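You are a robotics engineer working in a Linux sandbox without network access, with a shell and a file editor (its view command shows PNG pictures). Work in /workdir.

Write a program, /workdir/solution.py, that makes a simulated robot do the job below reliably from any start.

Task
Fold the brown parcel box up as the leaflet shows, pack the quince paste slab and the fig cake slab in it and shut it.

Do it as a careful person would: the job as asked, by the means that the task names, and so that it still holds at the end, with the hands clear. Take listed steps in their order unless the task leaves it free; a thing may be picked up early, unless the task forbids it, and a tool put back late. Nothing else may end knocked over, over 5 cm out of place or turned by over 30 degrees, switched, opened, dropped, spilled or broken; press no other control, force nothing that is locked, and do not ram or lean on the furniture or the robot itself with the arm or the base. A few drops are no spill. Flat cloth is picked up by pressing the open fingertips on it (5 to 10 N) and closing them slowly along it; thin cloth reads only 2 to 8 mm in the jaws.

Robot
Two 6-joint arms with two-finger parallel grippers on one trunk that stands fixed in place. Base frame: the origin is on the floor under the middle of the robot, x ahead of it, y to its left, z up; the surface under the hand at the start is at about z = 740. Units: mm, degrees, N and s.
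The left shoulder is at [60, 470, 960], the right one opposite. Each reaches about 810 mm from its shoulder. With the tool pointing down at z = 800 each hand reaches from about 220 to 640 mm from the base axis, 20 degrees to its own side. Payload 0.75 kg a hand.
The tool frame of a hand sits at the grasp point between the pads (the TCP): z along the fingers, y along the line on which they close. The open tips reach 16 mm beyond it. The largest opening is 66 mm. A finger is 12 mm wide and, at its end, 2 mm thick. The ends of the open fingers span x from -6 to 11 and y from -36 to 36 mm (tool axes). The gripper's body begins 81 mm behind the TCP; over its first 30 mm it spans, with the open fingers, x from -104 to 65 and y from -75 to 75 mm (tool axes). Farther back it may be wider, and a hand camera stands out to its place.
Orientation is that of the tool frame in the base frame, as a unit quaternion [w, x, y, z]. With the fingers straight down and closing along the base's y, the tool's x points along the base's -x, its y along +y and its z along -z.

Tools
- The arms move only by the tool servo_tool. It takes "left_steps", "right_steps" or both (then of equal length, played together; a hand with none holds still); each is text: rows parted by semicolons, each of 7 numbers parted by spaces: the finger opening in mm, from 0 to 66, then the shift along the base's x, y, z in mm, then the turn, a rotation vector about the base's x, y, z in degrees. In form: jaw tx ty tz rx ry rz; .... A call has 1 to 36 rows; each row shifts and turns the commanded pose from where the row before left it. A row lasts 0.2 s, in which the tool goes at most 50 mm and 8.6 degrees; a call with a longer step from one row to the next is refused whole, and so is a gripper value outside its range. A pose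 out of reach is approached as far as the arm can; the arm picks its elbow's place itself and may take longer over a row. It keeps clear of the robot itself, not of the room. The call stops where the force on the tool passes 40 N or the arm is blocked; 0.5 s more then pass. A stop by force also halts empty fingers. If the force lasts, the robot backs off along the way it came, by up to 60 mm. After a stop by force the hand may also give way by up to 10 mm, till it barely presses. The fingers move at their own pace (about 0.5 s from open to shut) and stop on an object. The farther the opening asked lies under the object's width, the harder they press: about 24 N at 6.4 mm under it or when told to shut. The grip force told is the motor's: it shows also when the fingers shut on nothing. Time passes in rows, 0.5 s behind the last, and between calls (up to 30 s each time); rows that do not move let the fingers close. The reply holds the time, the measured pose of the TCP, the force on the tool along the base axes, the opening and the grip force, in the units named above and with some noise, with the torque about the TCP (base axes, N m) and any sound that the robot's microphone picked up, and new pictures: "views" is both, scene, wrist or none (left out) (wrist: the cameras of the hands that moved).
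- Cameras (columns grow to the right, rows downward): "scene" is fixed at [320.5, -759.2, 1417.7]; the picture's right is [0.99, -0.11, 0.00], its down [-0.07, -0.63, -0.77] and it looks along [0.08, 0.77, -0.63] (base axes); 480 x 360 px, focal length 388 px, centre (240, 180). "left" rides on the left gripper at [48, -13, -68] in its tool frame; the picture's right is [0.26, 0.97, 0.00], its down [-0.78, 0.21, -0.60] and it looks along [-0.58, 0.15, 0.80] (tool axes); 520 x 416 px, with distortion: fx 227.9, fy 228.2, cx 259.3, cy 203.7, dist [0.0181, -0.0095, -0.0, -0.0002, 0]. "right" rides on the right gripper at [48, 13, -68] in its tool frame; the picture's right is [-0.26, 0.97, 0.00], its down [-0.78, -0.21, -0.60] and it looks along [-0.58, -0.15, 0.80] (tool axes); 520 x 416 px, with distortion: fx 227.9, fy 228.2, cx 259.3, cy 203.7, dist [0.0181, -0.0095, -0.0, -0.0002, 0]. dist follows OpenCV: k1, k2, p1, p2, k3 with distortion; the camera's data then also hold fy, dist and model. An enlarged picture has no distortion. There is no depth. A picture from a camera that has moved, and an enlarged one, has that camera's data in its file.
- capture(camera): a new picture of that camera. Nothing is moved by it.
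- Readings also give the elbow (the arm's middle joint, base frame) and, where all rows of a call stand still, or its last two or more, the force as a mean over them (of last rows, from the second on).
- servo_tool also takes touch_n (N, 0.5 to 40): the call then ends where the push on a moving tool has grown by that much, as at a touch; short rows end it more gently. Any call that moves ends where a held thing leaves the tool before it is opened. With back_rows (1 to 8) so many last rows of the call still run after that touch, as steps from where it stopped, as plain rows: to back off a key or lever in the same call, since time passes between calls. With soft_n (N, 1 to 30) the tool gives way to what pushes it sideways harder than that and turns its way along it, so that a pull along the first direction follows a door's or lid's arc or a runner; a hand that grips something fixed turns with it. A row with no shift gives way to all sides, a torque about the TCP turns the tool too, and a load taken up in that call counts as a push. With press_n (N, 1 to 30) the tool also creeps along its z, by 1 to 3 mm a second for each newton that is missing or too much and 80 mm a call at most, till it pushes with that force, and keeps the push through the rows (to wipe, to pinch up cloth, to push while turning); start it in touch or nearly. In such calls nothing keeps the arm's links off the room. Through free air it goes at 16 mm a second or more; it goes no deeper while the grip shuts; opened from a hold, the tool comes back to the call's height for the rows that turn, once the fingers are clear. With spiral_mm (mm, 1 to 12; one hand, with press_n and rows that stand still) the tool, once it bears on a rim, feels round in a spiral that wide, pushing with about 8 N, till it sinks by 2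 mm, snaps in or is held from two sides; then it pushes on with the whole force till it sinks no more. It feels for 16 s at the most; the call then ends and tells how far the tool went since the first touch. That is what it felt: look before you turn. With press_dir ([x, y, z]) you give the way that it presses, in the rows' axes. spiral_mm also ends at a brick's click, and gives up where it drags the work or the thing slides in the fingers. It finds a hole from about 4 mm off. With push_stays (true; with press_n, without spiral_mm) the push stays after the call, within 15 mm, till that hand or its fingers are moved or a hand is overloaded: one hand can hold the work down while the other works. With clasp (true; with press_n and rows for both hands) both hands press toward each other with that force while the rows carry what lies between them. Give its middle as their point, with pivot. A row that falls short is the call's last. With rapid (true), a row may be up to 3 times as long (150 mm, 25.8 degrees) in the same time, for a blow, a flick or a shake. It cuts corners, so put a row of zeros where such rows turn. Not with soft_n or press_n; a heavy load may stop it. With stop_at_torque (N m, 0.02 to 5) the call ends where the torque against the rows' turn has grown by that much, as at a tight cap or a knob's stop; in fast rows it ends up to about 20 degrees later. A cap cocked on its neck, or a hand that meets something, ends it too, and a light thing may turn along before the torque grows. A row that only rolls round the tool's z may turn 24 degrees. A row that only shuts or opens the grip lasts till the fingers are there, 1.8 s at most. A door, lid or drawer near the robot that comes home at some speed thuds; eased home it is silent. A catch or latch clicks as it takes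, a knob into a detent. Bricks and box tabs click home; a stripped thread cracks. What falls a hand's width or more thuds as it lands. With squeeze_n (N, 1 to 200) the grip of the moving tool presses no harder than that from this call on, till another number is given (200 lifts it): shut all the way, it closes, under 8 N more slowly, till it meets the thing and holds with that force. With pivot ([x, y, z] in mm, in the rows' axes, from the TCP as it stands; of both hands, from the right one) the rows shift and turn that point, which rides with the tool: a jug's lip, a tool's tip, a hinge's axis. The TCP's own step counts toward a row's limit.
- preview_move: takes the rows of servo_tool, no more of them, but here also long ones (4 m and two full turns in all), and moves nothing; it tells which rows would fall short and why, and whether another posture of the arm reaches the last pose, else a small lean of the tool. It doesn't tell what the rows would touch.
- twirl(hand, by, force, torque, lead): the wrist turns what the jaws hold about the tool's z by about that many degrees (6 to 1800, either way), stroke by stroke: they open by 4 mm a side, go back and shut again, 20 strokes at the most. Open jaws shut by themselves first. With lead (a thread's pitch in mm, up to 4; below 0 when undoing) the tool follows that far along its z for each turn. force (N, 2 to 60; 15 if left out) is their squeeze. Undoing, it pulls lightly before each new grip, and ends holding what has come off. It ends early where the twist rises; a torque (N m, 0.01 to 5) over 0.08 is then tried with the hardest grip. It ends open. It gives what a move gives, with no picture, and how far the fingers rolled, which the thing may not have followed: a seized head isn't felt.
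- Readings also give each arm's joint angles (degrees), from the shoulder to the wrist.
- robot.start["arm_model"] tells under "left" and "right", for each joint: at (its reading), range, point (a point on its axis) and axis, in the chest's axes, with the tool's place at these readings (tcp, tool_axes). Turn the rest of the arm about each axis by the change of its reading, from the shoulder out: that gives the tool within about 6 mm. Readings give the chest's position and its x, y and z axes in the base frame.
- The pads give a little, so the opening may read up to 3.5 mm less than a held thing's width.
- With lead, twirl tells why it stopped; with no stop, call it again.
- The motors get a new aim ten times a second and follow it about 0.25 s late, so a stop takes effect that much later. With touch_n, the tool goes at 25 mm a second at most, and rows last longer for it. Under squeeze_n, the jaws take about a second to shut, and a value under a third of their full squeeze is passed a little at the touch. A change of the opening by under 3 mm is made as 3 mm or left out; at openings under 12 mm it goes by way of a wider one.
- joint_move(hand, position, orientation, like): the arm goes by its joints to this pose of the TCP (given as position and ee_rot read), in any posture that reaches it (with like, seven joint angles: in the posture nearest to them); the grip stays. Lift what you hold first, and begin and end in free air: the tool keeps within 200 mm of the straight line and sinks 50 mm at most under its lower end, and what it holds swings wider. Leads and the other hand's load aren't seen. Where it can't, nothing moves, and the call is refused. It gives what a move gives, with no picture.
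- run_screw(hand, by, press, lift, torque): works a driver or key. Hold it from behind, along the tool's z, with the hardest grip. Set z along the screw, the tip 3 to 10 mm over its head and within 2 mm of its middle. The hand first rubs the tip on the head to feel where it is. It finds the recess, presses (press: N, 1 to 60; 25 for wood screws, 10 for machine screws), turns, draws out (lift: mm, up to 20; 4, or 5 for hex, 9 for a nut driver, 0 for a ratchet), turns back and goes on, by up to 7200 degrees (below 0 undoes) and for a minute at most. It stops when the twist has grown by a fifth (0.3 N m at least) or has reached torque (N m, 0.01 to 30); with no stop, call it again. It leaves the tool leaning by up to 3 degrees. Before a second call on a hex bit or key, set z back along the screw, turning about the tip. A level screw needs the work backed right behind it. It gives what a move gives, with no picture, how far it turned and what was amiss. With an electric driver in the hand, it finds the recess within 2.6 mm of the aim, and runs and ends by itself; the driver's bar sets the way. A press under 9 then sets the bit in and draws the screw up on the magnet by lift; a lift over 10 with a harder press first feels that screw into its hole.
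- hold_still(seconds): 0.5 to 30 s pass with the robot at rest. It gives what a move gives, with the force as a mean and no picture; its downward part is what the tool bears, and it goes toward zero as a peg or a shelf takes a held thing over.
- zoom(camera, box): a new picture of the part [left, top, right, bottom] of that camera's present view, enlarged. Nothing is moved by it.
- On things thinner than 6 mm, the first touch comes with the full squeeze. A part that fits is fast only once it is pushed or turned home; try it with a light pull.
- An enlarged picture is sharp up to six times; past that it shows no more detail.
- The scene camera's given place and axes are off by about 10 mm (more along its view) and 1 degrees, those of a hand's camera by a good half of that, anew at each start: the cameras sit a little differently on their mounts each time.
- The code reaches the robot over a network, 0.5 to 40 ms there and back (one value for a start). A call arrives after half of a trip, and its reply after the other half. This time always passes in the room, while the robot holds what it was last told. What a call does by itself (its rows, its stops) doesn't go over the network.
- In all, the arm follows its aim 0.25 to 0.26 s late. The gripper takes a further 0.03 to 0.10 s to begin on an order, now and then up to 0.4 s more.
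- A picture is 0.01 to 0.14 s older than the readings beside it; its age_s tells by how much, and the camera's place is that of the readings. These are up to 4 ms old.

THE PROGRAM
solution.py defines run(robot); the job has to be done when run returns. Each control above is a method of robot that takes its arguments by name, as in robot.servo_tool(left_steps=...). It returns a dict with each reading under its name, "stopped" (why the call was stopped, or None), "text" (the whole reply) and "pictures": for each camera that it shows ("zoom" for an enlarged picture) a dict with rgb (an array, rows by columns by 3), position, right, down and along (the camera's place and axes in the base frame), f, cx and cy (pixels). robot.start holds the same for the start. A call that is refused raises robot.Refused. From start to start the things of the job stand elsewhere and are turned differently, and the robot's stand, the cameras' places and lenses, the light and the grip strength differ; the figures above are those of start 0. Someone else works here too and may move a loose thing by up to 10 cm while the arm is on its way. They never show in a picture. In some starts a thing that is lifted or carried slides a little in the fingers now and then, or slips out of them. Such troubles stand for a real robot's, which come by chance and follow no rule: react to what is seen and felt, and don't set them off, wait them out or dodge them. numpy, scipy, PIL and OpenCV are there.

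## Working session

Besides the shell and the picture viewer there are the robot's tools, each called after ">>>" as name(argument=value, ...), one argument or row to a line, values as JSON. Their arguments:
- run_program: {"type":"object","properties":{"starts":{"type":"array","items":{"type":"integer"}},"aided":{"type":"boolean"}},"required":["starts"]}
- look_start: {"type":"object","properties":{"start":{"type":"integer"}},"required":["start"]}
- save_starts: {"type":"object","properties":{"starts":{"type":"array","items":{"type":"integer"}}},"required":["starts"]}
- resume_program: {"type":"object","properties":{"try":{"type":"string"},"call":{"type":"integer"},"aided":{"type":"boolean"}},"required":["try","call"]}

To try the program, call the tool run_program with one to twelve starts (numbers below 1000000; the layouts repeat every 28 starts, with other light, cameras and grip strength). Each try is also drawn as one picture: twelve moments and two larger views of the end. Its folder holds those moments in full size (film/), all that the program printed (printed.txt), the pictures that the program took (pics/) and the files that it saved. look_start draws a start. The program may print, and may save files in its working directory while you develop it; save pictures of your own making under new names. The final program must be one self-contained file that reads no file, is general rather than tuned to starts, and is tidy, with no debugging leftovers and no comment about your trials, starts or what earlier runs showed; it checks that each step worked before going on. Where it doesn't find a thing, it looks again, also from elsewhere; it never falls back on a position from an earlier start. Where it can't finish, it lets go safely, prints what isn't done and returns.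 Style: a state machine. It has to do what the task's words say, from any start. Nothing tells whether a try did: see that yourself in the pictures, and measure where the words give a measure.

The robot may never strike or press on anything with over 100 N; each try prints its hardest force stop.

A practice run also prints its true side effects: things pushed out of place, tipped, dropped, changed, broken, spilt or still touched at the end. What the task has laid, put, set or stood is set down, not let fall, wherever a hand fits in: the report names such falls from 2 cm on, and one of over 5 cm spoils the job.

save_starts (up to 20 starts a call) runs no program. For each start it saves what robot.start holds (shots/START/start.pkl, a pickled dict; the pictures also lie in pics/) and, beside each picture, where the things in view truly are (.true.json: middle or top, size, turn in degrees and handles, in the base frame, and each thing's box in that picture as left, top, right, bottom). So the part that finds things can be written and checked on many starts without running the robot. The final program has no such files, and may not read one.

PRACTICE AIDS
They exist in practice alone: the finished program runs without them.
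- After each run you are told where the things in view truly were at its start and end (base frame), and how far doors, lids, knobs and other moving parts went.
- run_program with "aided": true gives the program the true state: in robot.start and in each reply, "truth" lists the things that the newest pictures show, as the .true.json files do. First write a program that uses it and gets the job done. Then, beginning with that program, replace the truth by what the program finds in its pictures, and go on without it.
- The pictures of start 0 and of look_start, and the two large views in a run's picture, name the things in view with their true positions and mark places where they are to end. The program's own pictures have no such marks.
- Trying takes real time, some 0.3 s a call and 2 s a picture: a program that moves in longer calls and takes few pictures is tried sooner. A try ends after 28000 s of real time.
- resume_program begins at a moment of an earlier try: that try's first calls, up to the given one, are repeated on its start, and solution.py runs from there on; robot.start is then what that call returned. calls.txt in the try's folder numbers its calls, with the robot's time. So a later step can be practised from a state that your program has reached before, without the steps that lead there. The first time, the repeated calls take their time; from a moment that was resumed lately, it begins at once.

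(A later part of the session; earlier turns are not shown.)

```bash
cd /workdir && S="python3 tools/summ.py 096"; echo s3; $S 3 'left back ear in 1'; echo s6; $S 6 'left back ear in 1' 'left side locked 1' 'flap bent' 'lid shut'; echo s2; $S 2 'left back ear in 1' 'front ears' | grep -v 'pinched\|twisted'; echo s4; $S 4 'right back ear in 1';  echo s5; $S 5 'back wall creased 1' 'front wall creased'; echo s1; $S 1 'front wall creased' 'flap bent' | grep -v 'MOVED [qf]'; grep -h calibrated runs/096_start*/log.txt | awk 'NR%2==0' | cut -c1-150
```

```text
s3
== #48 t=72 left back ear in 1
   MOVED box [338 -7 741] [313 -11 741] -72.0 0
  look#55 534 x=315.3/314.0 y=-8.0/-11.0 yaw=17.9/17.0
  look#62 531 x=308.2/307.0 y=-7.1/-10.0 yaw=13.9/13.0
  look#69 525 x=305.0/303.0 y=-6.9/-10.0 yaw=11.7/11.0
HITCH the box does not slide into place
  look#73 503 x=305.0/303.0 y=-6.8/-10.0 yaw=11.7/11.0
s6
== #48 t=75 left back ear in 1
   MOVED box [361 84 741] [319 15 741] -77.0 0
  look#55 598 x=315.0/319.0 y=16.2/16.0 yaw=11.8/13.0
   MOVED box [319 16 741] [300 -1 741] -85.0 0
  look#62 537 x=296.8/301.0 y=-0.5/-2.0 yaw=4.2/5.0
  look#69 512 x=292.4/296.0 y=-0.5/-1.0 yaw=2.7/3.0
HITCH the box does not slide into place
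  look#73 505 x=292.3/296.0 y=-0.2/-1.0 yaw=2.6/3.0
== #205 t=362 left side locked 1
#210 pinched [0.4 0.8 0.3] [-1 -4 2] [-7 6 -4] 1.9 T[378,0,745 y3 t4] front=83 lfe=103
   MOVED box [378 0 745] [349 -6 741] -89.0 0
  look#214 454 x=344.7/349.0 y=-5.1/-6.0 yaw=-0.2/1.0 front=86.9/87.2 lfe=90.1/103.2~2
   MOVED box [349 -6 742] [353 -1 756] -89.0 14
#219 under [2.2 2.3 -1.6] [-6 8 8] [-0 -2 -4] 65.7 T[357,-2,769 y1 t0] lfe=103 li=-4 lo=-8 lt=-4
   MOVED box [357 -2 769] [349 -5 741] -90.0 0
#222 peak [1.7 0.2 -6.3] [-5 6 1] [1 1 11] 29.8 T[349,-5,741 y0 t0] li=-0 lo=0 lt=-0
  look#226 449 x=345.5/349.0 y=-4.4/-5.0 yaw=-0.8/0.0 lfe=90.1/103.1~2
HITCH the left side has not come up
  look#231 612 x=345.0/349.0 y=-4.7/-5.0 yaw=-0.7/0.0 front=74.0/73.5 lfe=90.1/103.1~2
== #395 t=696 flap bent 1
   MOVED box [356 -5 741] [343 -115 741] -89.0 0
   MOVED qui [353 31 753] [341 -79 753] 1.0 0
   MOVED fig [357 -39 753] [343 -150 753] -1.0 0
  look#402 489 x=339.3/343.0 y=-114.2/-115.0 yaw=0.3/1.0 lw=91.8/103.1~2
#409 pinched [0.7 0.1 0.5] [6 8 -1] [0 1 24] 1.9 T[343,-115,741 y1 t0] lw=103
#412 level T[343,-115,741 y1 t0] flap=78 l:e[0.5 -0.1 -1.5]F[1 0 25] r:e[0.1 -0.1 6.9]F[-1 5 3]
#414 round T[343,-115,741 y1 t0] flap=115 l:e[-1 0.4 -1.7]F[-3 4 30] r:e[4.4 -0.2 19.9]F[-4 -4 7]
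  look#420 438 x=338.7/343.0 y=-114.4/-115.0 yaw=0.4/1.0 flap=64.1/61.0~2 lw=91.8/103.0~2
== #420 t=749 lid shut 1
#426 fork T[343,-115,741 y1 t0] flap=115 lw=103 lid=4 l:e[1.9 5.9 -9.3]F[-0 5 19] r:e[-1.3 -1.6 -1.5]F[5 11 7]
#428 66 T[355,-118,741 y1 t0] flap=112 lid=64 l:e[-6.1 13.9 -34.4]F[2 -1 1] r:e[6.9 -8.3 2 ]F[-1 2 5]
#430 82 T[350,-117,741 y2 t0] flap=98 lid=80 l:e[-6.1 13.9 -34.4]F[1 -1 2] r:e[0.5 -5.5 1.4]F[0 -0 -2]
#432 pressed T[350,-117,741 y2 t0] lid=82 l:e[-6.1 13.9 -34.4]F[2 -0 2] r:e[1.6 -4.9 10.4]F[-1 -4 27]
  look#438 440 x=345.2/349.0 y=-116.5/-117.0 yaw=0.9/2.0 lid=33.2/81.1~2 flap=64.1/97.3~2 lw=91.8/102.9~2
== #438 t=783 lid shut 2
#444 fork T[349,-117,741 y2 t0] flap=97 front=89 lt=83 lw=103 lid=81 l:e[0.1 7.1 -9.5]F[-2 6 21] r:e[8.6 -6.6 -3.2]F[2 2 3]
#446 66 T[349,-117,741 y2 t0] l:e[0.1 7.1 -9.5]F[-2 5 21] r:e[10.1 -7.8 6.5]F[1 1 6]
   MOVED box [349 -117 741] [332 -111 748] -88.0 7
   MOVED qui [346 -81 753] [326 -75 760] 3.0 7
   MOVED fig [349 -153 753] [330 -147 759] 0.0 7
#448 82 T[332,-111,748 y2 t7] l:e[-7 15.8 -38.1]F[1 -1 2] r:e[14.2 -0.8 23.6]F[4 -10 19]
NOTE#449 stopped in row 5 (right hand): the force on the tool passed its limit at 40 N (the reading []
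HITCH stopped in row 5 (right hand): the force on the tool passed its limit at 40 N (the readings are from after the stop); the commanded pose is now the measured one
  look#454 380 x=326.8/330.0 y=-111.0/-112.0 yaw=1.5/2.0 lid=106.0/80.7 flap=64.8/97.7~2 lw=91.8/102.8~2
s2
== #32 t=53 left back ear in 1
   MOVED box [335 85 741] [300 21 741] -87.0 0
  look#39 518 x=299.9/300.0 y=20.4/21.0 yaw=4.1/3.0
   MOVED box [300 21 742] [288 2 741] -90.0 0
  look#46 510 x=288.8/288.0 y=0.5/1.0 yaw=0.6/0.0
   down [1 1.5 0.2]
#54 scooped [-4.6 -5.6 -0.8] [-3 4 -2] [-3 -10 25] 66.0 T[288,2,742 y0 t0]
#59 peak [-3.4 3.6 -7.4] [-5 6 4] [-4 -5 26] 21.2 T[289,2,742 y0 t0]
  look#65 522 x=288.6/288.0 y=2.9/3.0 yaw=0.7/0.0
== #170 t=301 front ears in 1
REACH left [309.8 138.8 773.2] 1.2 [62 25 116 -32 32 173]
REACH right [307.8 -129.3 780.4] 1.2 [61 25 113 -26 38 174]
REACH left [309.8 138.8 773.2] 1.2 [62 25 116 -32 32 173]
REACH right [309.2 -129.2 773.2] 1.7 [61 26 113 -26 37 174]
REACH left [309.8 138.8 773.2] 1.2 [62 25 116 -32 32 173]
REACH right [309.2 -129.2 773.2] 1.7 [61 26 113 -26 37 174]
#187 crimped [2.4 2.6 -2.5] [-3 11 3] [3 2 0] 6.0 T[376,0,741 y-3 t0] lfe=172 rfe=63
#192 crimped [1.7 -2.9 -3.6] [-4 -9 3] [-1 6 4] 6.4 T[375,-1,741 y-1 t0] front=75 rfe=172
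  look#197 652 x=372.9/372.0 y=1.0/1.0 yaw=-0.5/-1.0 front=68.5/68.3 lfe=90.0/103.3~2 rfe=90.0/88.9~2
s4
== #65 t=109 right back ear in 1
   down [0.8 -0.3 0.3]
#73 scooped [-4.3 7.5 -0.7] [-4 -5 -2] [-1 7 23] 65.4 T[289,1,742 y2 t0] rbe=4
#78 peak [-1.1 -3.4 -6.9] [-4 -5 3] [-4 5 25] 23.2 T[290,1,742 y3 t0]
  look#84 589 x=289.7/290.0 y=2.0/1.0 yaw=2.5/3.0
s5
== #84 t=141 back wall creased 1
#89 pinched [-0.4 0.6 -1.2] [-6 6 2] [5 3 5] 1.9 T[295,-3,742 y1 t0]
#90 pinched [0.2 0.6 -0.4] [5 3 5] [-6 6 2] 1.9 T[295,-3,742 y1 t0]
#92 raised [0.4 1.7 -0.1] [-0 -3 4] [2 4 6] 1.9 T[295,-4,741 y1 t0] back=67 lbe=88 rbe=88
   MOVED box [295 -4 743] [302 -4 768] -89.0 27
  look#98 501 x=295.6/302.0 y=-4.4/-4.0 yaw=1.5/1.0 back=-0.4/26.7
== #126 t=199 front wall creased 1
   MOVED box [297 -6 741] [376 -1 741] -90.0 0
  look#133 575 x=374.3/376.0 y=-0.4/-1.0 yaw=0.4/0.0 back=35.9/35.7
   down [-0.7 -0.9 0.4]
#141 scooped [22.4 10.1 -3.4] [-1 1 -3] [10 -2 32] 66.0 T[376,-1,741 y0 t0]
#146 peak [13.8 6.9 -0.4] [-3 3 2] [6 -1 30] 36.5 T[376,-1,741 y0 t0]
  look#152 568 x=374.3/376.0 y=-1.6/-2.0 yaw=0.5/0.0
== #152 t=249 front wall creased 2
   down [-1.4 1 -0.5]
NOTE#159 stopped in row 6 (right hand): the force on the tool passed its limit at 44 N (the reading []
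HITCH stopped in row 6 (right hand): the force on the tool passed its limit at 44 N (the readings are from after the stop); the commanded pose is now the measured one
  look#164 574 x=377.5/379.0 y=1.6/1.0 yaw=0.0/-1.0
== #164 t=272 front wall creased 3
s1
== #121 t=189 front wall creased 1
   MOVED box [294 -4 741] [376 -2 741] -90.0 0
  look#128 497 x=376.2/376.0 y=-2.0/-2.0 yaw=0.5/0.0 back=35.8/35.6
NOTE#131 ["left hand out of reach, approached as far as the arm can=row 15 (row 15: the arm would meet the robot's body; short by 5.0 mm and 0.0 degrees)"]
   down [-1.1 -0.1 0.3]
#136 scooped [5 0.3 3.6] [-14 4 5] [10 -4 29] 66.0 T[376,-1,741 y0 t0] front=51
#141 peak [6 1.3 -2.6] [-8 6 2] [4 -1 25] 44.0 T[376,-1,741 y0 t0] front=78
  look#147 497 x=376.7/376.0 y=-2.7/-3.0 yaw=0.6/0.0 front=37.6/37.3
== #347 t=605 flap bent 1
   MOVED box [349 -4 741] [337 -113 741] -90.0 0
  look#354 693 x=336.9/337.0 y=-114.1/-114.0 yaw=0.4/0.0 lw=89.9/103.0~2
#361 pinched [0 0.1 0 ] [-2 -1 -1] [-2 2 24] 1.6 T[337,-114,741 y0 t0] lbe=90 lw=103
#364 level T[340,-117,741 y1 t0] flap=75 lid=3 l:e[-6.3 15.9 -37.7]F[1 -1 2] r:e[0.3 -0.8 8.8]F[-1 -1 5]
#366 round T[349,-114,741 y-3 t0] flap=115 lid=6 l:e[-6.4 15.9 -37.8]F[1 -0 2] r:e[0.3 2.4 14.1]F[-3 -1 2]
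  look#372 618 x=349.9/349.0 y=-114.1/-114.0 yaw=-3.2/-3.0 flap=35.0/60.4~7 lbe=86.5/89.5 lw=89.8/103.0~2
== #372 t=656 flap bent 2
  look#379 694 x=349.9/349.0 y=-114.4/-114.0 yaw=-3.2/-3.0 flap=34.8/60.4~2 lw=89.8/103.0~2
  look#386 687 x=349.9/349.0 y=-114.3/-114.0 yaw=-3.2/-3.0 flap=34.6/60.4~2 lw=89.7/103.0~2
  look#393 703 x=350.5/350.0 y=-114.0/-114.0 yaw=-3.0/-3.0 flap=34.4/60.3~2 lw=89.9/103.0~2
HITCH the box does not slide into place
  look#397 593 x=350.4/350.0 y=-113.8/-114.0 yaw=-2.9/-3.0 flap=60.9/60.3 lw=89.7/103.0~2
calibrated 17 0.31 [-1.1 -0.2  0.   2.9  0.6 -1.8 -1.5  0.1  4.3  0.3  0.4  0.1] [-1.8 -0.5  0.6  4.1 -0.5 -2.2  1.  -3.5 -4.   0.  -0.9 -0.1] [  1.1 
calibrated 17 0.34 [-1.1  0.2 -0.7  1.9  2.2  1.8 -8.8  0.7 12.7  0.1 -0.5 -0.1] [ 1.4  0.3 -0.2 -3.5 -1.3  0.8  1.9 -0.8  4.4  0.1  0.6  0.1] [ -1.2 
calibrated 17 0.33 [-0.9 -0.2  0.3  0.7  0.6 -2.3  5.2 -0.2 -6.  -0.1 -0.   0.1] [-0.8 -0.3  0.3  3.2 -1.4  0.5  1.2  3.9  1.7 -0.1 -0.3  0. ] [-2.8 -
calibrated 17 0.56 [-0.8 -0.3  0.3  2.4 -0.6 -1.2 -8.2 -2.9 -2.   0.1 -0.5  0.1] [-2.4 -0.3 -0.1  6.1  1.6 -1.6 -4.3 -2.2  5.2 -0.3 -0.2 -0.1] [ 20.5 
calibrated 17 0.29 [-0.4  0.3 -0.6  0.5  2.1 -1.3  7.7 -2.3 -4.7 -0.2 -0.4  0.1] [ 0.8  0.   0.  -1.7 -0.8 -3.3  1.3 -0.  -0.9 -0.  -0.  -0.2] [-10.1 
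calibrated 17 0.38 [ 0.6 -0.1  0.3 -1.3 -0.5  3.8 -0.4 -3.2 -8.8  0.6  0.2 -0.2] [-1.5  0.3 -0.8  3.   3.8 -0.5 -3.2 -4.7  4.1  0.   0.3 -0. ] [-20.  
```

```bash
cd /workdir && wc -l src/*.py && cat src/a_math.py src/b_box.py
```

```text
   59 src/a_math.py
   78 src/b_box.py
  245 src/c_vision.py
  222 src/d_arms.py
  104 src/dev.py
  237 src/e_work.py
  445 src/f_job.py
   56 src/g_run.py
 1446 total
import re
from collections import Counter, namedtuple
from functools import partial

import cv2
import numpy as np
from scipy.spatial.transform import Rotation

TABLE = 740.0
HANDS = ('left', 'right')
SIDE = {'left': 1, 'right': -1}
TIP = np.array([3.5, 0.0, 16.5])  # middle of the fingertips' ends, from the TCP, in tool axes
UP = np.array([0.0, 0.0, 1.0])


def unit(v):
    v = np.asarray(v, float)
    return v / np.linalg.norm(v)


def sind(a):
    return np.sin(np.radians(a))


def cosd(a):
    return np.cos(np.radians(a))


def rotv(v):
    """Rotation matrix of a rotation vector in degrees."""
    return cv2.Rodrigues(np.radians(np.asarray(v, float)))[0]


def log_rot(R):
    """Rotation vector, in degrees, of a rotation matrix."""
    return np.degrees(Rotation.from_matrix(R).as_rotvec())


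def quat_rot(q):
    return Rotation.from_quat([q[1], q[2], q[3], q[0]]).as_matrix()


def frame(z, x=None, y=None):
    """Tool axes with the given z, and x or y as near as can be to the one given."""
    z = unit(z)
    if x is not None:
        x = unit(np.asarray(x, float) - z * np.dot(x, z))
        y = np.cross(z, x)
    else:
        y = unit(np.asarray(y, float) - z * np.dot(y, z))
        x = np.cross(y, z)
    return np.column_stack([x, y, z])


def nearest_rotation(M):
    U, _, V = np.linalg.svd(M)
    return U @ V


# ---------------------------------------------------------------- the box
# Box axes: origin under the middle of the floor panel, u toward the lid, v to the left, z up.
# A box state is a dict of x, y, yaw and the angle of each crease (0 is flat); that of the base is how far
# the box has tipped over backward.

def mirrored(points):
    return list(points) + [(u, -v) for u, v in points[::-1]]


def cut_blank():
    """Panel name -> (parent, point on its crease, crease axis, outline on the flat blank)."""
    panels = {
        'base': (None, (56.5, 0), (0, 1), mirrored([(-56.5, 98.2), (56.5, 98.2)])),
        'front': ('base', (-56.5, 0), (0, 1),
                  mirrored([(-111, 3), (-114, 8), (-121.4, 10.8), (-121.4, 95), (-56.5, 95)])),
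        'back': ('base', (56.5, 0), (0, -1), mirrored([(56.5, 95), (121.6, 95)])),
        'lid': ('back', (121.6, 0), (0, -1), mirrored([(121.6, 87.6), (231.6, 87.6)])),
        'flap': ('lid', (231.4, 0), (0, -1),
                 mirrored([(231.6, 82.5), (272.4, 82.4), (282.1, 79.7), (288.3, 72.1), (290.4, 61.7)])),
    }
    ear = [(59.6, 95), (59.8, 143.5), (63.3, 146.9), (103.8, 146.8), (117.6, 122.3), (119.3, 95)]
    outer = [(-57, 98.2), (-58.3, 102), (-58.3, 163.3), (58.3, 163.3), (58.3, 102), (57, 98.2)]
    top = [(-54, 163.3), (-53.7, 170.1), (53.7, 170.1), (54, 163.3)]
    half = [(-53.7, 170.1), (-50.9, 231.8), (-40.4, 231.8), (-39, 234.6), (-20.8, 234.6), (-19.4, 231.8)]
    inner = half + [(-u, v) for u, v in half[::-1]]
    wing = [(124.4, 87.6), (126.1, 98.2), (131.1, 109.1), (140.6, 120.6), (153.8, 131.8), (170.9, 142.6),
            (205.4, 142.8), (224.9, 87.6)]
    for side, s in SIDE.items():
        for name, parent, crease, points in (
                ('outer', 'base', 98.2, outer), ('top', side + ' outer', 163.3, top),
                ('inner', side + ' top', 170.1, inner), ('front ear', 'front', 95, [(-u, v) for u, v in ear[::-1]]),
                ('back ear', 'back', 95, ear), ('wing', 'lid', 87.2, wing)):
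            panels[f'{side} {name}'] = (parent, (0, s * crease), (s, 0), [(u, s * v) for u, v in points[::s]])
    return panels


PANELS = cut_blank()
NAMES = list(PANELS)
CARD = 3.0


def placed(box):
    """Panel name -> (R, t), which carries a point of the flat blank to its place in the room."""
    out = {}
    for name, (parent, at, axis, _) in PANELS.items():
        R, t = out[parent] if parent else (rotv([0, 0, box['yaw']]), np.array([box['x'], box['y'], TABLE]))
        Q = rotv(np.array([*axis, 0.0]) * box.get(name, 0))
        pivot = np.array([*at, CARD / 2])
        out[name] = (R @ Q, t + R @ (pivot - Q @ pivot))
    return out


def edge_samples(step=5.0):
    rows = []
    for i, name in enumerate(NAMES):
        points = np.array(PANELS[name][3], float)
        for a, b in zip(points, np.roll(points, -1, 0)):
            n = int(round(np.linalg.norm(b - a) / step))
            rows += [(i, *(a + (b - a) * (j + 0.5) / n), *unit(b - a)) for j in range(n)]
    rows = np.array(rows)
    return rows[:, 0].astype(int), rows[:, 1:3], rows[:, 3:5]


EDGE_PANEL, EDGE_AT, EDGE_DIR = edge_samples()


def to_room(places, panel, points):
    R = np.array([places[n][0] for n in NAMES])[panel]
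    t = np.array([places[n][1] for n in NAMES])[panel]
    return np.einsum('nij,nj->ni', R, points) + t


def outline(places, name, z):
    points = np.array(PANELS[name][3], float)
    R, t = places[name]
    return np.c_[points, np.full(len(points), z)] @ R.T + t
```

```bash
cd /workdir && cat src/c_vision.py
```

```text
# ---------------------------------------------------------------- seeing

TABLE_COLOUR = np.array([150, 168, 186], np.float32)


def white_balance(rgb):
    """Gains that give the table top, the bluest of the bright things in a picture, its usual colour."""
    pixels = cv2.blur(rgb, (3, 3))[::4, ::4].reshape(-1, 3).astype(np.float32)
    pixels = pixels[pixels.sum(1) > 0.6 * np.percentile(pixels.sum(1), 85)]
    warm = (pixels[:, 0] - pixels[:, 2]) / pixels.sum(1)
    return TABLE_COLOUR / np.median(pixels[warm < np.percentile(warm, 15) + 0.04], axis=0)


class View:
    """One picture, freed of distortion, with the camera's pose (R, p) and simple colour maps."""

    def __init__(self, picture, camera, gains):
        self.camera = camera
        self.f = float(picture['f'])
        self.centre = np.array([picture['cx'], picture['cy']], float)
        self.rgb = picture['rgb']
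        if picture.get('dist') is not None:
            K = np.array([[self.f, 0, self.centre[0]], [0, picture['fy'], self.centre[1]], [0, 0, 1]])
            square = K.copy()
            square[1, 1] = self.f
            self.rgb = cv2.undistort(self.rgb, K, np.asarray(picture['dist'], float), None, square)
        self.R = nearest_rotation(np.column_stack([picture['right'], picture['down'], picture['along']]))
        self.p = np.array(picture['position'], float)
        self.told = (self.R, self.p)
        self.colour = cv2.GaussianBlur(self.rgb * gains, (0, 0), 0.7)
        r, g, b = cv2.split(self.colour)
        total = r + g + b + 12
        self.warm, self.red, self.contrast = (r - b) / total, (r - g) / total, r - b
        bluish = total[(self.warm < -0.03) & (total > 0.5 * np.percentile(total, 85))]
        self.light = total / (np.median(bluish) if len(bluish) > 2000 else TABLE_COLOUR.sum())
        self.card = ((self.warm > 0.07) & (self.light > 0.27) & (self.red < 0.75 * self.warm)).astype(np.float32)
        self.table = ((self.warm < -0.005) & (self.light > 0.47)).astype(np.float32)

    def project(self, points, pose=None):
        R, p = pose or (self.R, self.p)
        local = (points - p) @ R
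        return self.centre - 0.5 + self.f * local[..., :2] / np.maximum(local[..., 2:], 5), local[..., 2]

    def on_level(self, xy, height):
        """Where the rays through these pixels meet a level plane at that height over the table."""
        rays = np.c_[(xy - self.centre + 0.5) / self.f, np.ones(len(xy))] @ self.R.T
        return (self.p + rays * (TABLE + height - self.p[2]) / np.minimum(rays[:, 2:], -1e-3))[:, :2]

    @staticmethod
    def sample(image, xy):
        xy = xy.astype(np.float32)
        return cv2.remap(image, xy[..., 0], xy[..., 1], cv2.INTER_LINEAR, borderMode=cv2.BORDER_CONSTANT)

    def paint(self, mask, polygon):
        depth = (polygon - self.p) @ self.R[:, 2] - 10
        kept = []
        for i in range(len(polygon)):
            j = (i + 1) % len(polygon)
            if depth[i] > 0:
                kept.append(polygon[i])
            if depth[i] * depth[j] < 0:
                kept.append(polygon[i] + (polygon[j] - polygon[i]) * depth[i] / (depth[i] - depth[j]))
        if len(kept) > 2:
            cv2.fillPoly(mask, [np.round(self.project(np.array(kept))[0] * 8).astype(np.int32)], 1, shift=3)

    def silhouette(self, places):
        mask = np.zeros(self.warm.shape, np.uint8)
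        for name in NAMES:
            for z in (0, CARD):
                self.paint(mask, outline(places, name, z))
        return mask.astype(np.float32)

    def match(self, places, reach):
        """Pair points on the model's silhouette with card-to-table steps up to reach pixels away."""
        def pixels(flat, z):
            return self.project(to_room(places, EDGE_PANEL, np.c_[flat, np.full(len(flat), z)]))

        (under, depth), (over, _), (ahead, _) = pixels(EDGE_AT, 0), pixels(EDGE_AT, CARD), pixels(EDGE_AT + EDGE_DIR, CARD)
        along = ahead - over
        length = np.maximum(np.linalg.norm(along, axis=1), 1e-6)
        normal = np.c_[along[:, 1], -along[:, 0]] / length[:, None]
        mask = self.silhouette(places)
        gap = 2.5 + np.abs(((over - under) * normal).sum(1))[:, None] / 2
        plus, minus = (self.sample(mask, ((under + over) / 2 + s * gap * normal)[None])[0] for s in (1, -1))
        normal *= np.where(plus > minus, -1, 1)[:, None]
        upper = ((over - under) * normal).sum(1) > 0
        edge = np.where(upper[:, None], over, under)
        inside = ((edge > 3) & (edge < np.array(mask.shape[::-1]) - 4)).all(1)
        index = np.nonzero((np.minimum(plus, minus) < 0.1) & inside & (depth > 20) & (length * depth / self.f > 0.2))[0]
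        if not len(index):
            return index, np.zeros((0, 3)), np.zeros((0, 2)), np.zeros((0, 2))
        k = np.arange(-reach - 3, reach + 4)
        line = edge[index, None] + k[None, :, None] * normal[index, None]
        card, table = self.sample(self.card, line) > 0.5, self.sample(self.table, line) > 0.5
        value = self.sample(self.contrast, line)
        clean = card[:, :-6] & card[:, 1:-5] & table[:, 5:-1] & table[:, 6:]
        score = np.where(clean, (value[:, 2:-4] - value[:, 4:-2]) / (1 + (k[3:-3] / reach) ** 2), 0)
        row, best = np.arange(len(index)), score.argmax(1)
        high, low = value[row, best + 1], value[row, best + 5]
        part = sum(np.clip((value[row, best + m] - low) / np.maximum(high - low, 1), 0, 1) for m in (2, 3, 4))
        found = edge[index] + (k[best + 3] - 1.5 + part)[:, None] * normal[index]
        got = score[row, best] > 0
        index = index[got]
        return EDGE_PANEL[index], np.c_[EDGE_AT[index], CARD * upper[index]], found[got], normal[index]

    def misfit(self, places, matches, pose=None):
        panel, points, found, normal = matches
        return ((self.project(to_room(places, panel, points), pose)[0] - found) * normal).sum(1)


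def robust_step(residual, x, sigma, width):
    """One Gauss-Newton step on pixel residuals, with a Cauchy loss and a zero-mean prior on x."""
    r = residual(x)
    J = np.column_stack([(residual(x + 0.02 * e) - r) / 0.02 for e in np.eye(len(x))])
    step = np.zeros(len(x))
    for scale in (3, 3, 1, 1, 1, 1):
        w = 0.25 / width ** 2 / (1 + ((r + J @ step) / (scale * width)) ** 2)
        A = J.T @ (J * w[:, None]) + np.diag(1 / sigma ** 2)
        step = -np.linalg.solve(A, J.T @ (w * r) + x / sigma ** 2)
    return x + step, np.sqrt(np.diag(np.linalg.inv(A)))


def fit_box(box, views, free, camera_sigmas, reaches):
    """Fit the values named in free (name -> prior spread) and each camera's pose to the silhouettes.

    Returns the new box state, the spread left on each value and the number of edge points that agree."""
    keys = list(free)
    sigma = np.r_[[free[k] for k in keys], np.repeat(camera_sigmas, 3)]
    start = [(v.R, v.p) for v in views]

    def state(x):
        return {**box, **{k: box.get(k, 0) + d for k, d in zip(keys, x)}}

    def pose(x, i):
        d = x[len(keys) + 6 * i:][:6]
        return rotv(d[3:]) @ start[i][0], start[i][1] + d[:3]

    def residual(x):
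        places = placed(state(x))
        return np.concatenate([v.misfit(places, v.matches, pose(x, i)) for i, v in enumerate(views)])

    x = np.zeros(len(sigma))
    for reach in reaches:
        places = placed(state(x))
        for v in views:
            v.matches = v.match(places, reach)
        x, spread = robust_step(residual, x, sigma, max(0.8, reach / 4))
        for i, v in enumerate(views):
            v.R, v.p = pose(x, i)
    return state(x), dict(zip(keys, spread)), int((np.abs(residual(x)) < 1.2).sum())


def overlap(box, views):
    """How much more card than table the views show inside the box's silhouette."""
    places = placed(box)
    return sum(float(np.vdot(v.silhouette(places), v.card - v.table)) for v in views)


def climb(box, views):
    """Move the box about until its silhouette covers the most card and the least table."""
    best = overlap(box, views)
    for scale in (24, 8, 3):
        for _ in range(20):
            trials = [{**box, key: box[key] + scale * step} for key in ('x', 'y', 'yaw')
                      for step in ((0.3, -0.3) if key == 'yaw' else (1, -1))]
            scores = [overlap(trial, views) for trial in trials]
            if max(scores) <= best:
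                break
            best, box = max(scores), trials[int(np.argmax(scores))]
    return box


def track_box(box, views, moved):
    """The box's new state after the creases named in moved were worked, and how many edge points agree with it."""
    before = dict(box)
    for _ in range(2):
        for key in moved:
            last = before.get(key, 0)
            trials = [{**box, key: a} for a in (last, *np.arange(0 if key == 'lid' else max(0, last - 8), 95, 4))]
            box = max(trials, key=lambda state: overlap(state, views) - 2 * abs(state[key] - last))
        tipped = np.linspace(0, box.get('back', 0), 7) if box.get('back', 0) < 60 else [0]
        box = max(({**box, 'base': a} for a in tipped), key=lambda state: overlap(state, views) - 30 * state['base'])
        box = climb(box, views)
    free = {'x': 5, 'y': 5, 'yaw': 2, **{key: 2 for key in NAMES if box.get(key, 0) > 3}, **{key: 8 for key in moved}}
    sigmas = [(0.7, 0.25) if view.camera in HANDS else (1.0, 0.05) for view in views]
    return fit_box(box, views, free, sigmas, (12, 8, 5, 4, 3))


CELL = 4.0
GRID_X, GRID_Y = np.arange(-100, 900, CELL), np.arange(-700, 700, CELL)


def from_above(view, image, height):
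    """An image of the view laid on a level grid (rows along x, columns along y) at that height."""
    grid = np.stack(np.broadcast_arrays(GRID_X[:, None], GRID_Y[None, :], TABLE + height), -1)
    xy, depth = view.project(grid)
    return view.sample(image, xy) * (depth > 20)


def search_blank(views):
    """Coarse place of the flat blank: the best overlap of its shape with card-coloured parts of the table."""
    evidence = sum(from_above(v, v.card - v.table, CARD) for v in views).astype(np.float32)
    half = 80
    best = (0, None)
    for yaw in range(-180, 180, 4):
        places = placed({'x': 0, 'y': 0, 'yaw': yaw})
        shape = np.zeros((2 * half + 1,) * 2, np.uint8)
        for name in NAMES:
            cv2.fillPoly(shape, [np.round(outline(places, name, 0)[:, 1::-1] / CELL + half).astype(np.int32)], 1)
        rim = cv2.dilate(shape, np.ones((15, 15), np.uint8))
        score = cv2.matchTemplate(evidence, 2 * shape.astype(np.float32) - rim, cv2.TM_CCORR)
        i, j = np.unravel_index(score.argmax(), score.shape)
        if score[i, j] > max(best[0], 0.25 * shape.sum()):
            best = (score[i, j], {'x': GRID_X[i + half], 'y': GRID_Y[j + half], 'yaw': float(yaw)})
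    return best[1]


SLABS = ('quince paste slab', 'fig cake slab')
SLAB_TOP = 21
ROUND_LABEL = np.array([(s * u, t * v, 0) for u, v in ((36, 4), (36, 14), (20, 19), (7, 19)) for s in (1, -1) for t in (1, -1)])


def find_slabs(view):
    """Slab name -> (x, y, yaw), found by the pale label on its orange or dark brown top."""
    found = {}
    red, _, blue = cv2.split(view.colour)
    brightest = cv2.dilate(blue, np.ones((31, 31)))
    for share in (0.8, 0.5, 0.7, 0.6):
        for contour in cv2.findContours((blue > share * brightest).astype(np.uint8), cv2.RETR_LIST, cv2.CHAIN_APPROX_NONE)[0]:
            if cv2.contourArea(contour, True) > -30:
                continue
            points = view.on_level(contour[:, 0], SLAB_TOP).astype(np.float32)
            (x, y), (long, wide), yaw = cv2.minAreaRect(points)
            if long < wide:
                long, wide, yaw = wide, long, yaw + 90
            if not (51 < long < 65 and 26 < wide < 37 and cv2.contourArea(cv2.convexHull(points)) > 0.9 * long * wide):
                continue
            on, beside = (view.project(marks @ rotv([0, 0, yaw]).T + [x, y, TABLE + SLAB_TOP])[0][None]
                          for marks in (0.68 * ROUND_LABEL, ROUND_LABEL))
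            reds, blues = (view.sample(image, beside) / np.median(view.sample(image, on)) for image in (red, blue))
            if reds.min() > 0 and np.median(blues) < 0.5 and np.median(reds - blues) > 0.03:
                found[SLABS[int(np.median(reds - blues) < 0.35)]] = np.array([x, y, yaw])
    return found
```

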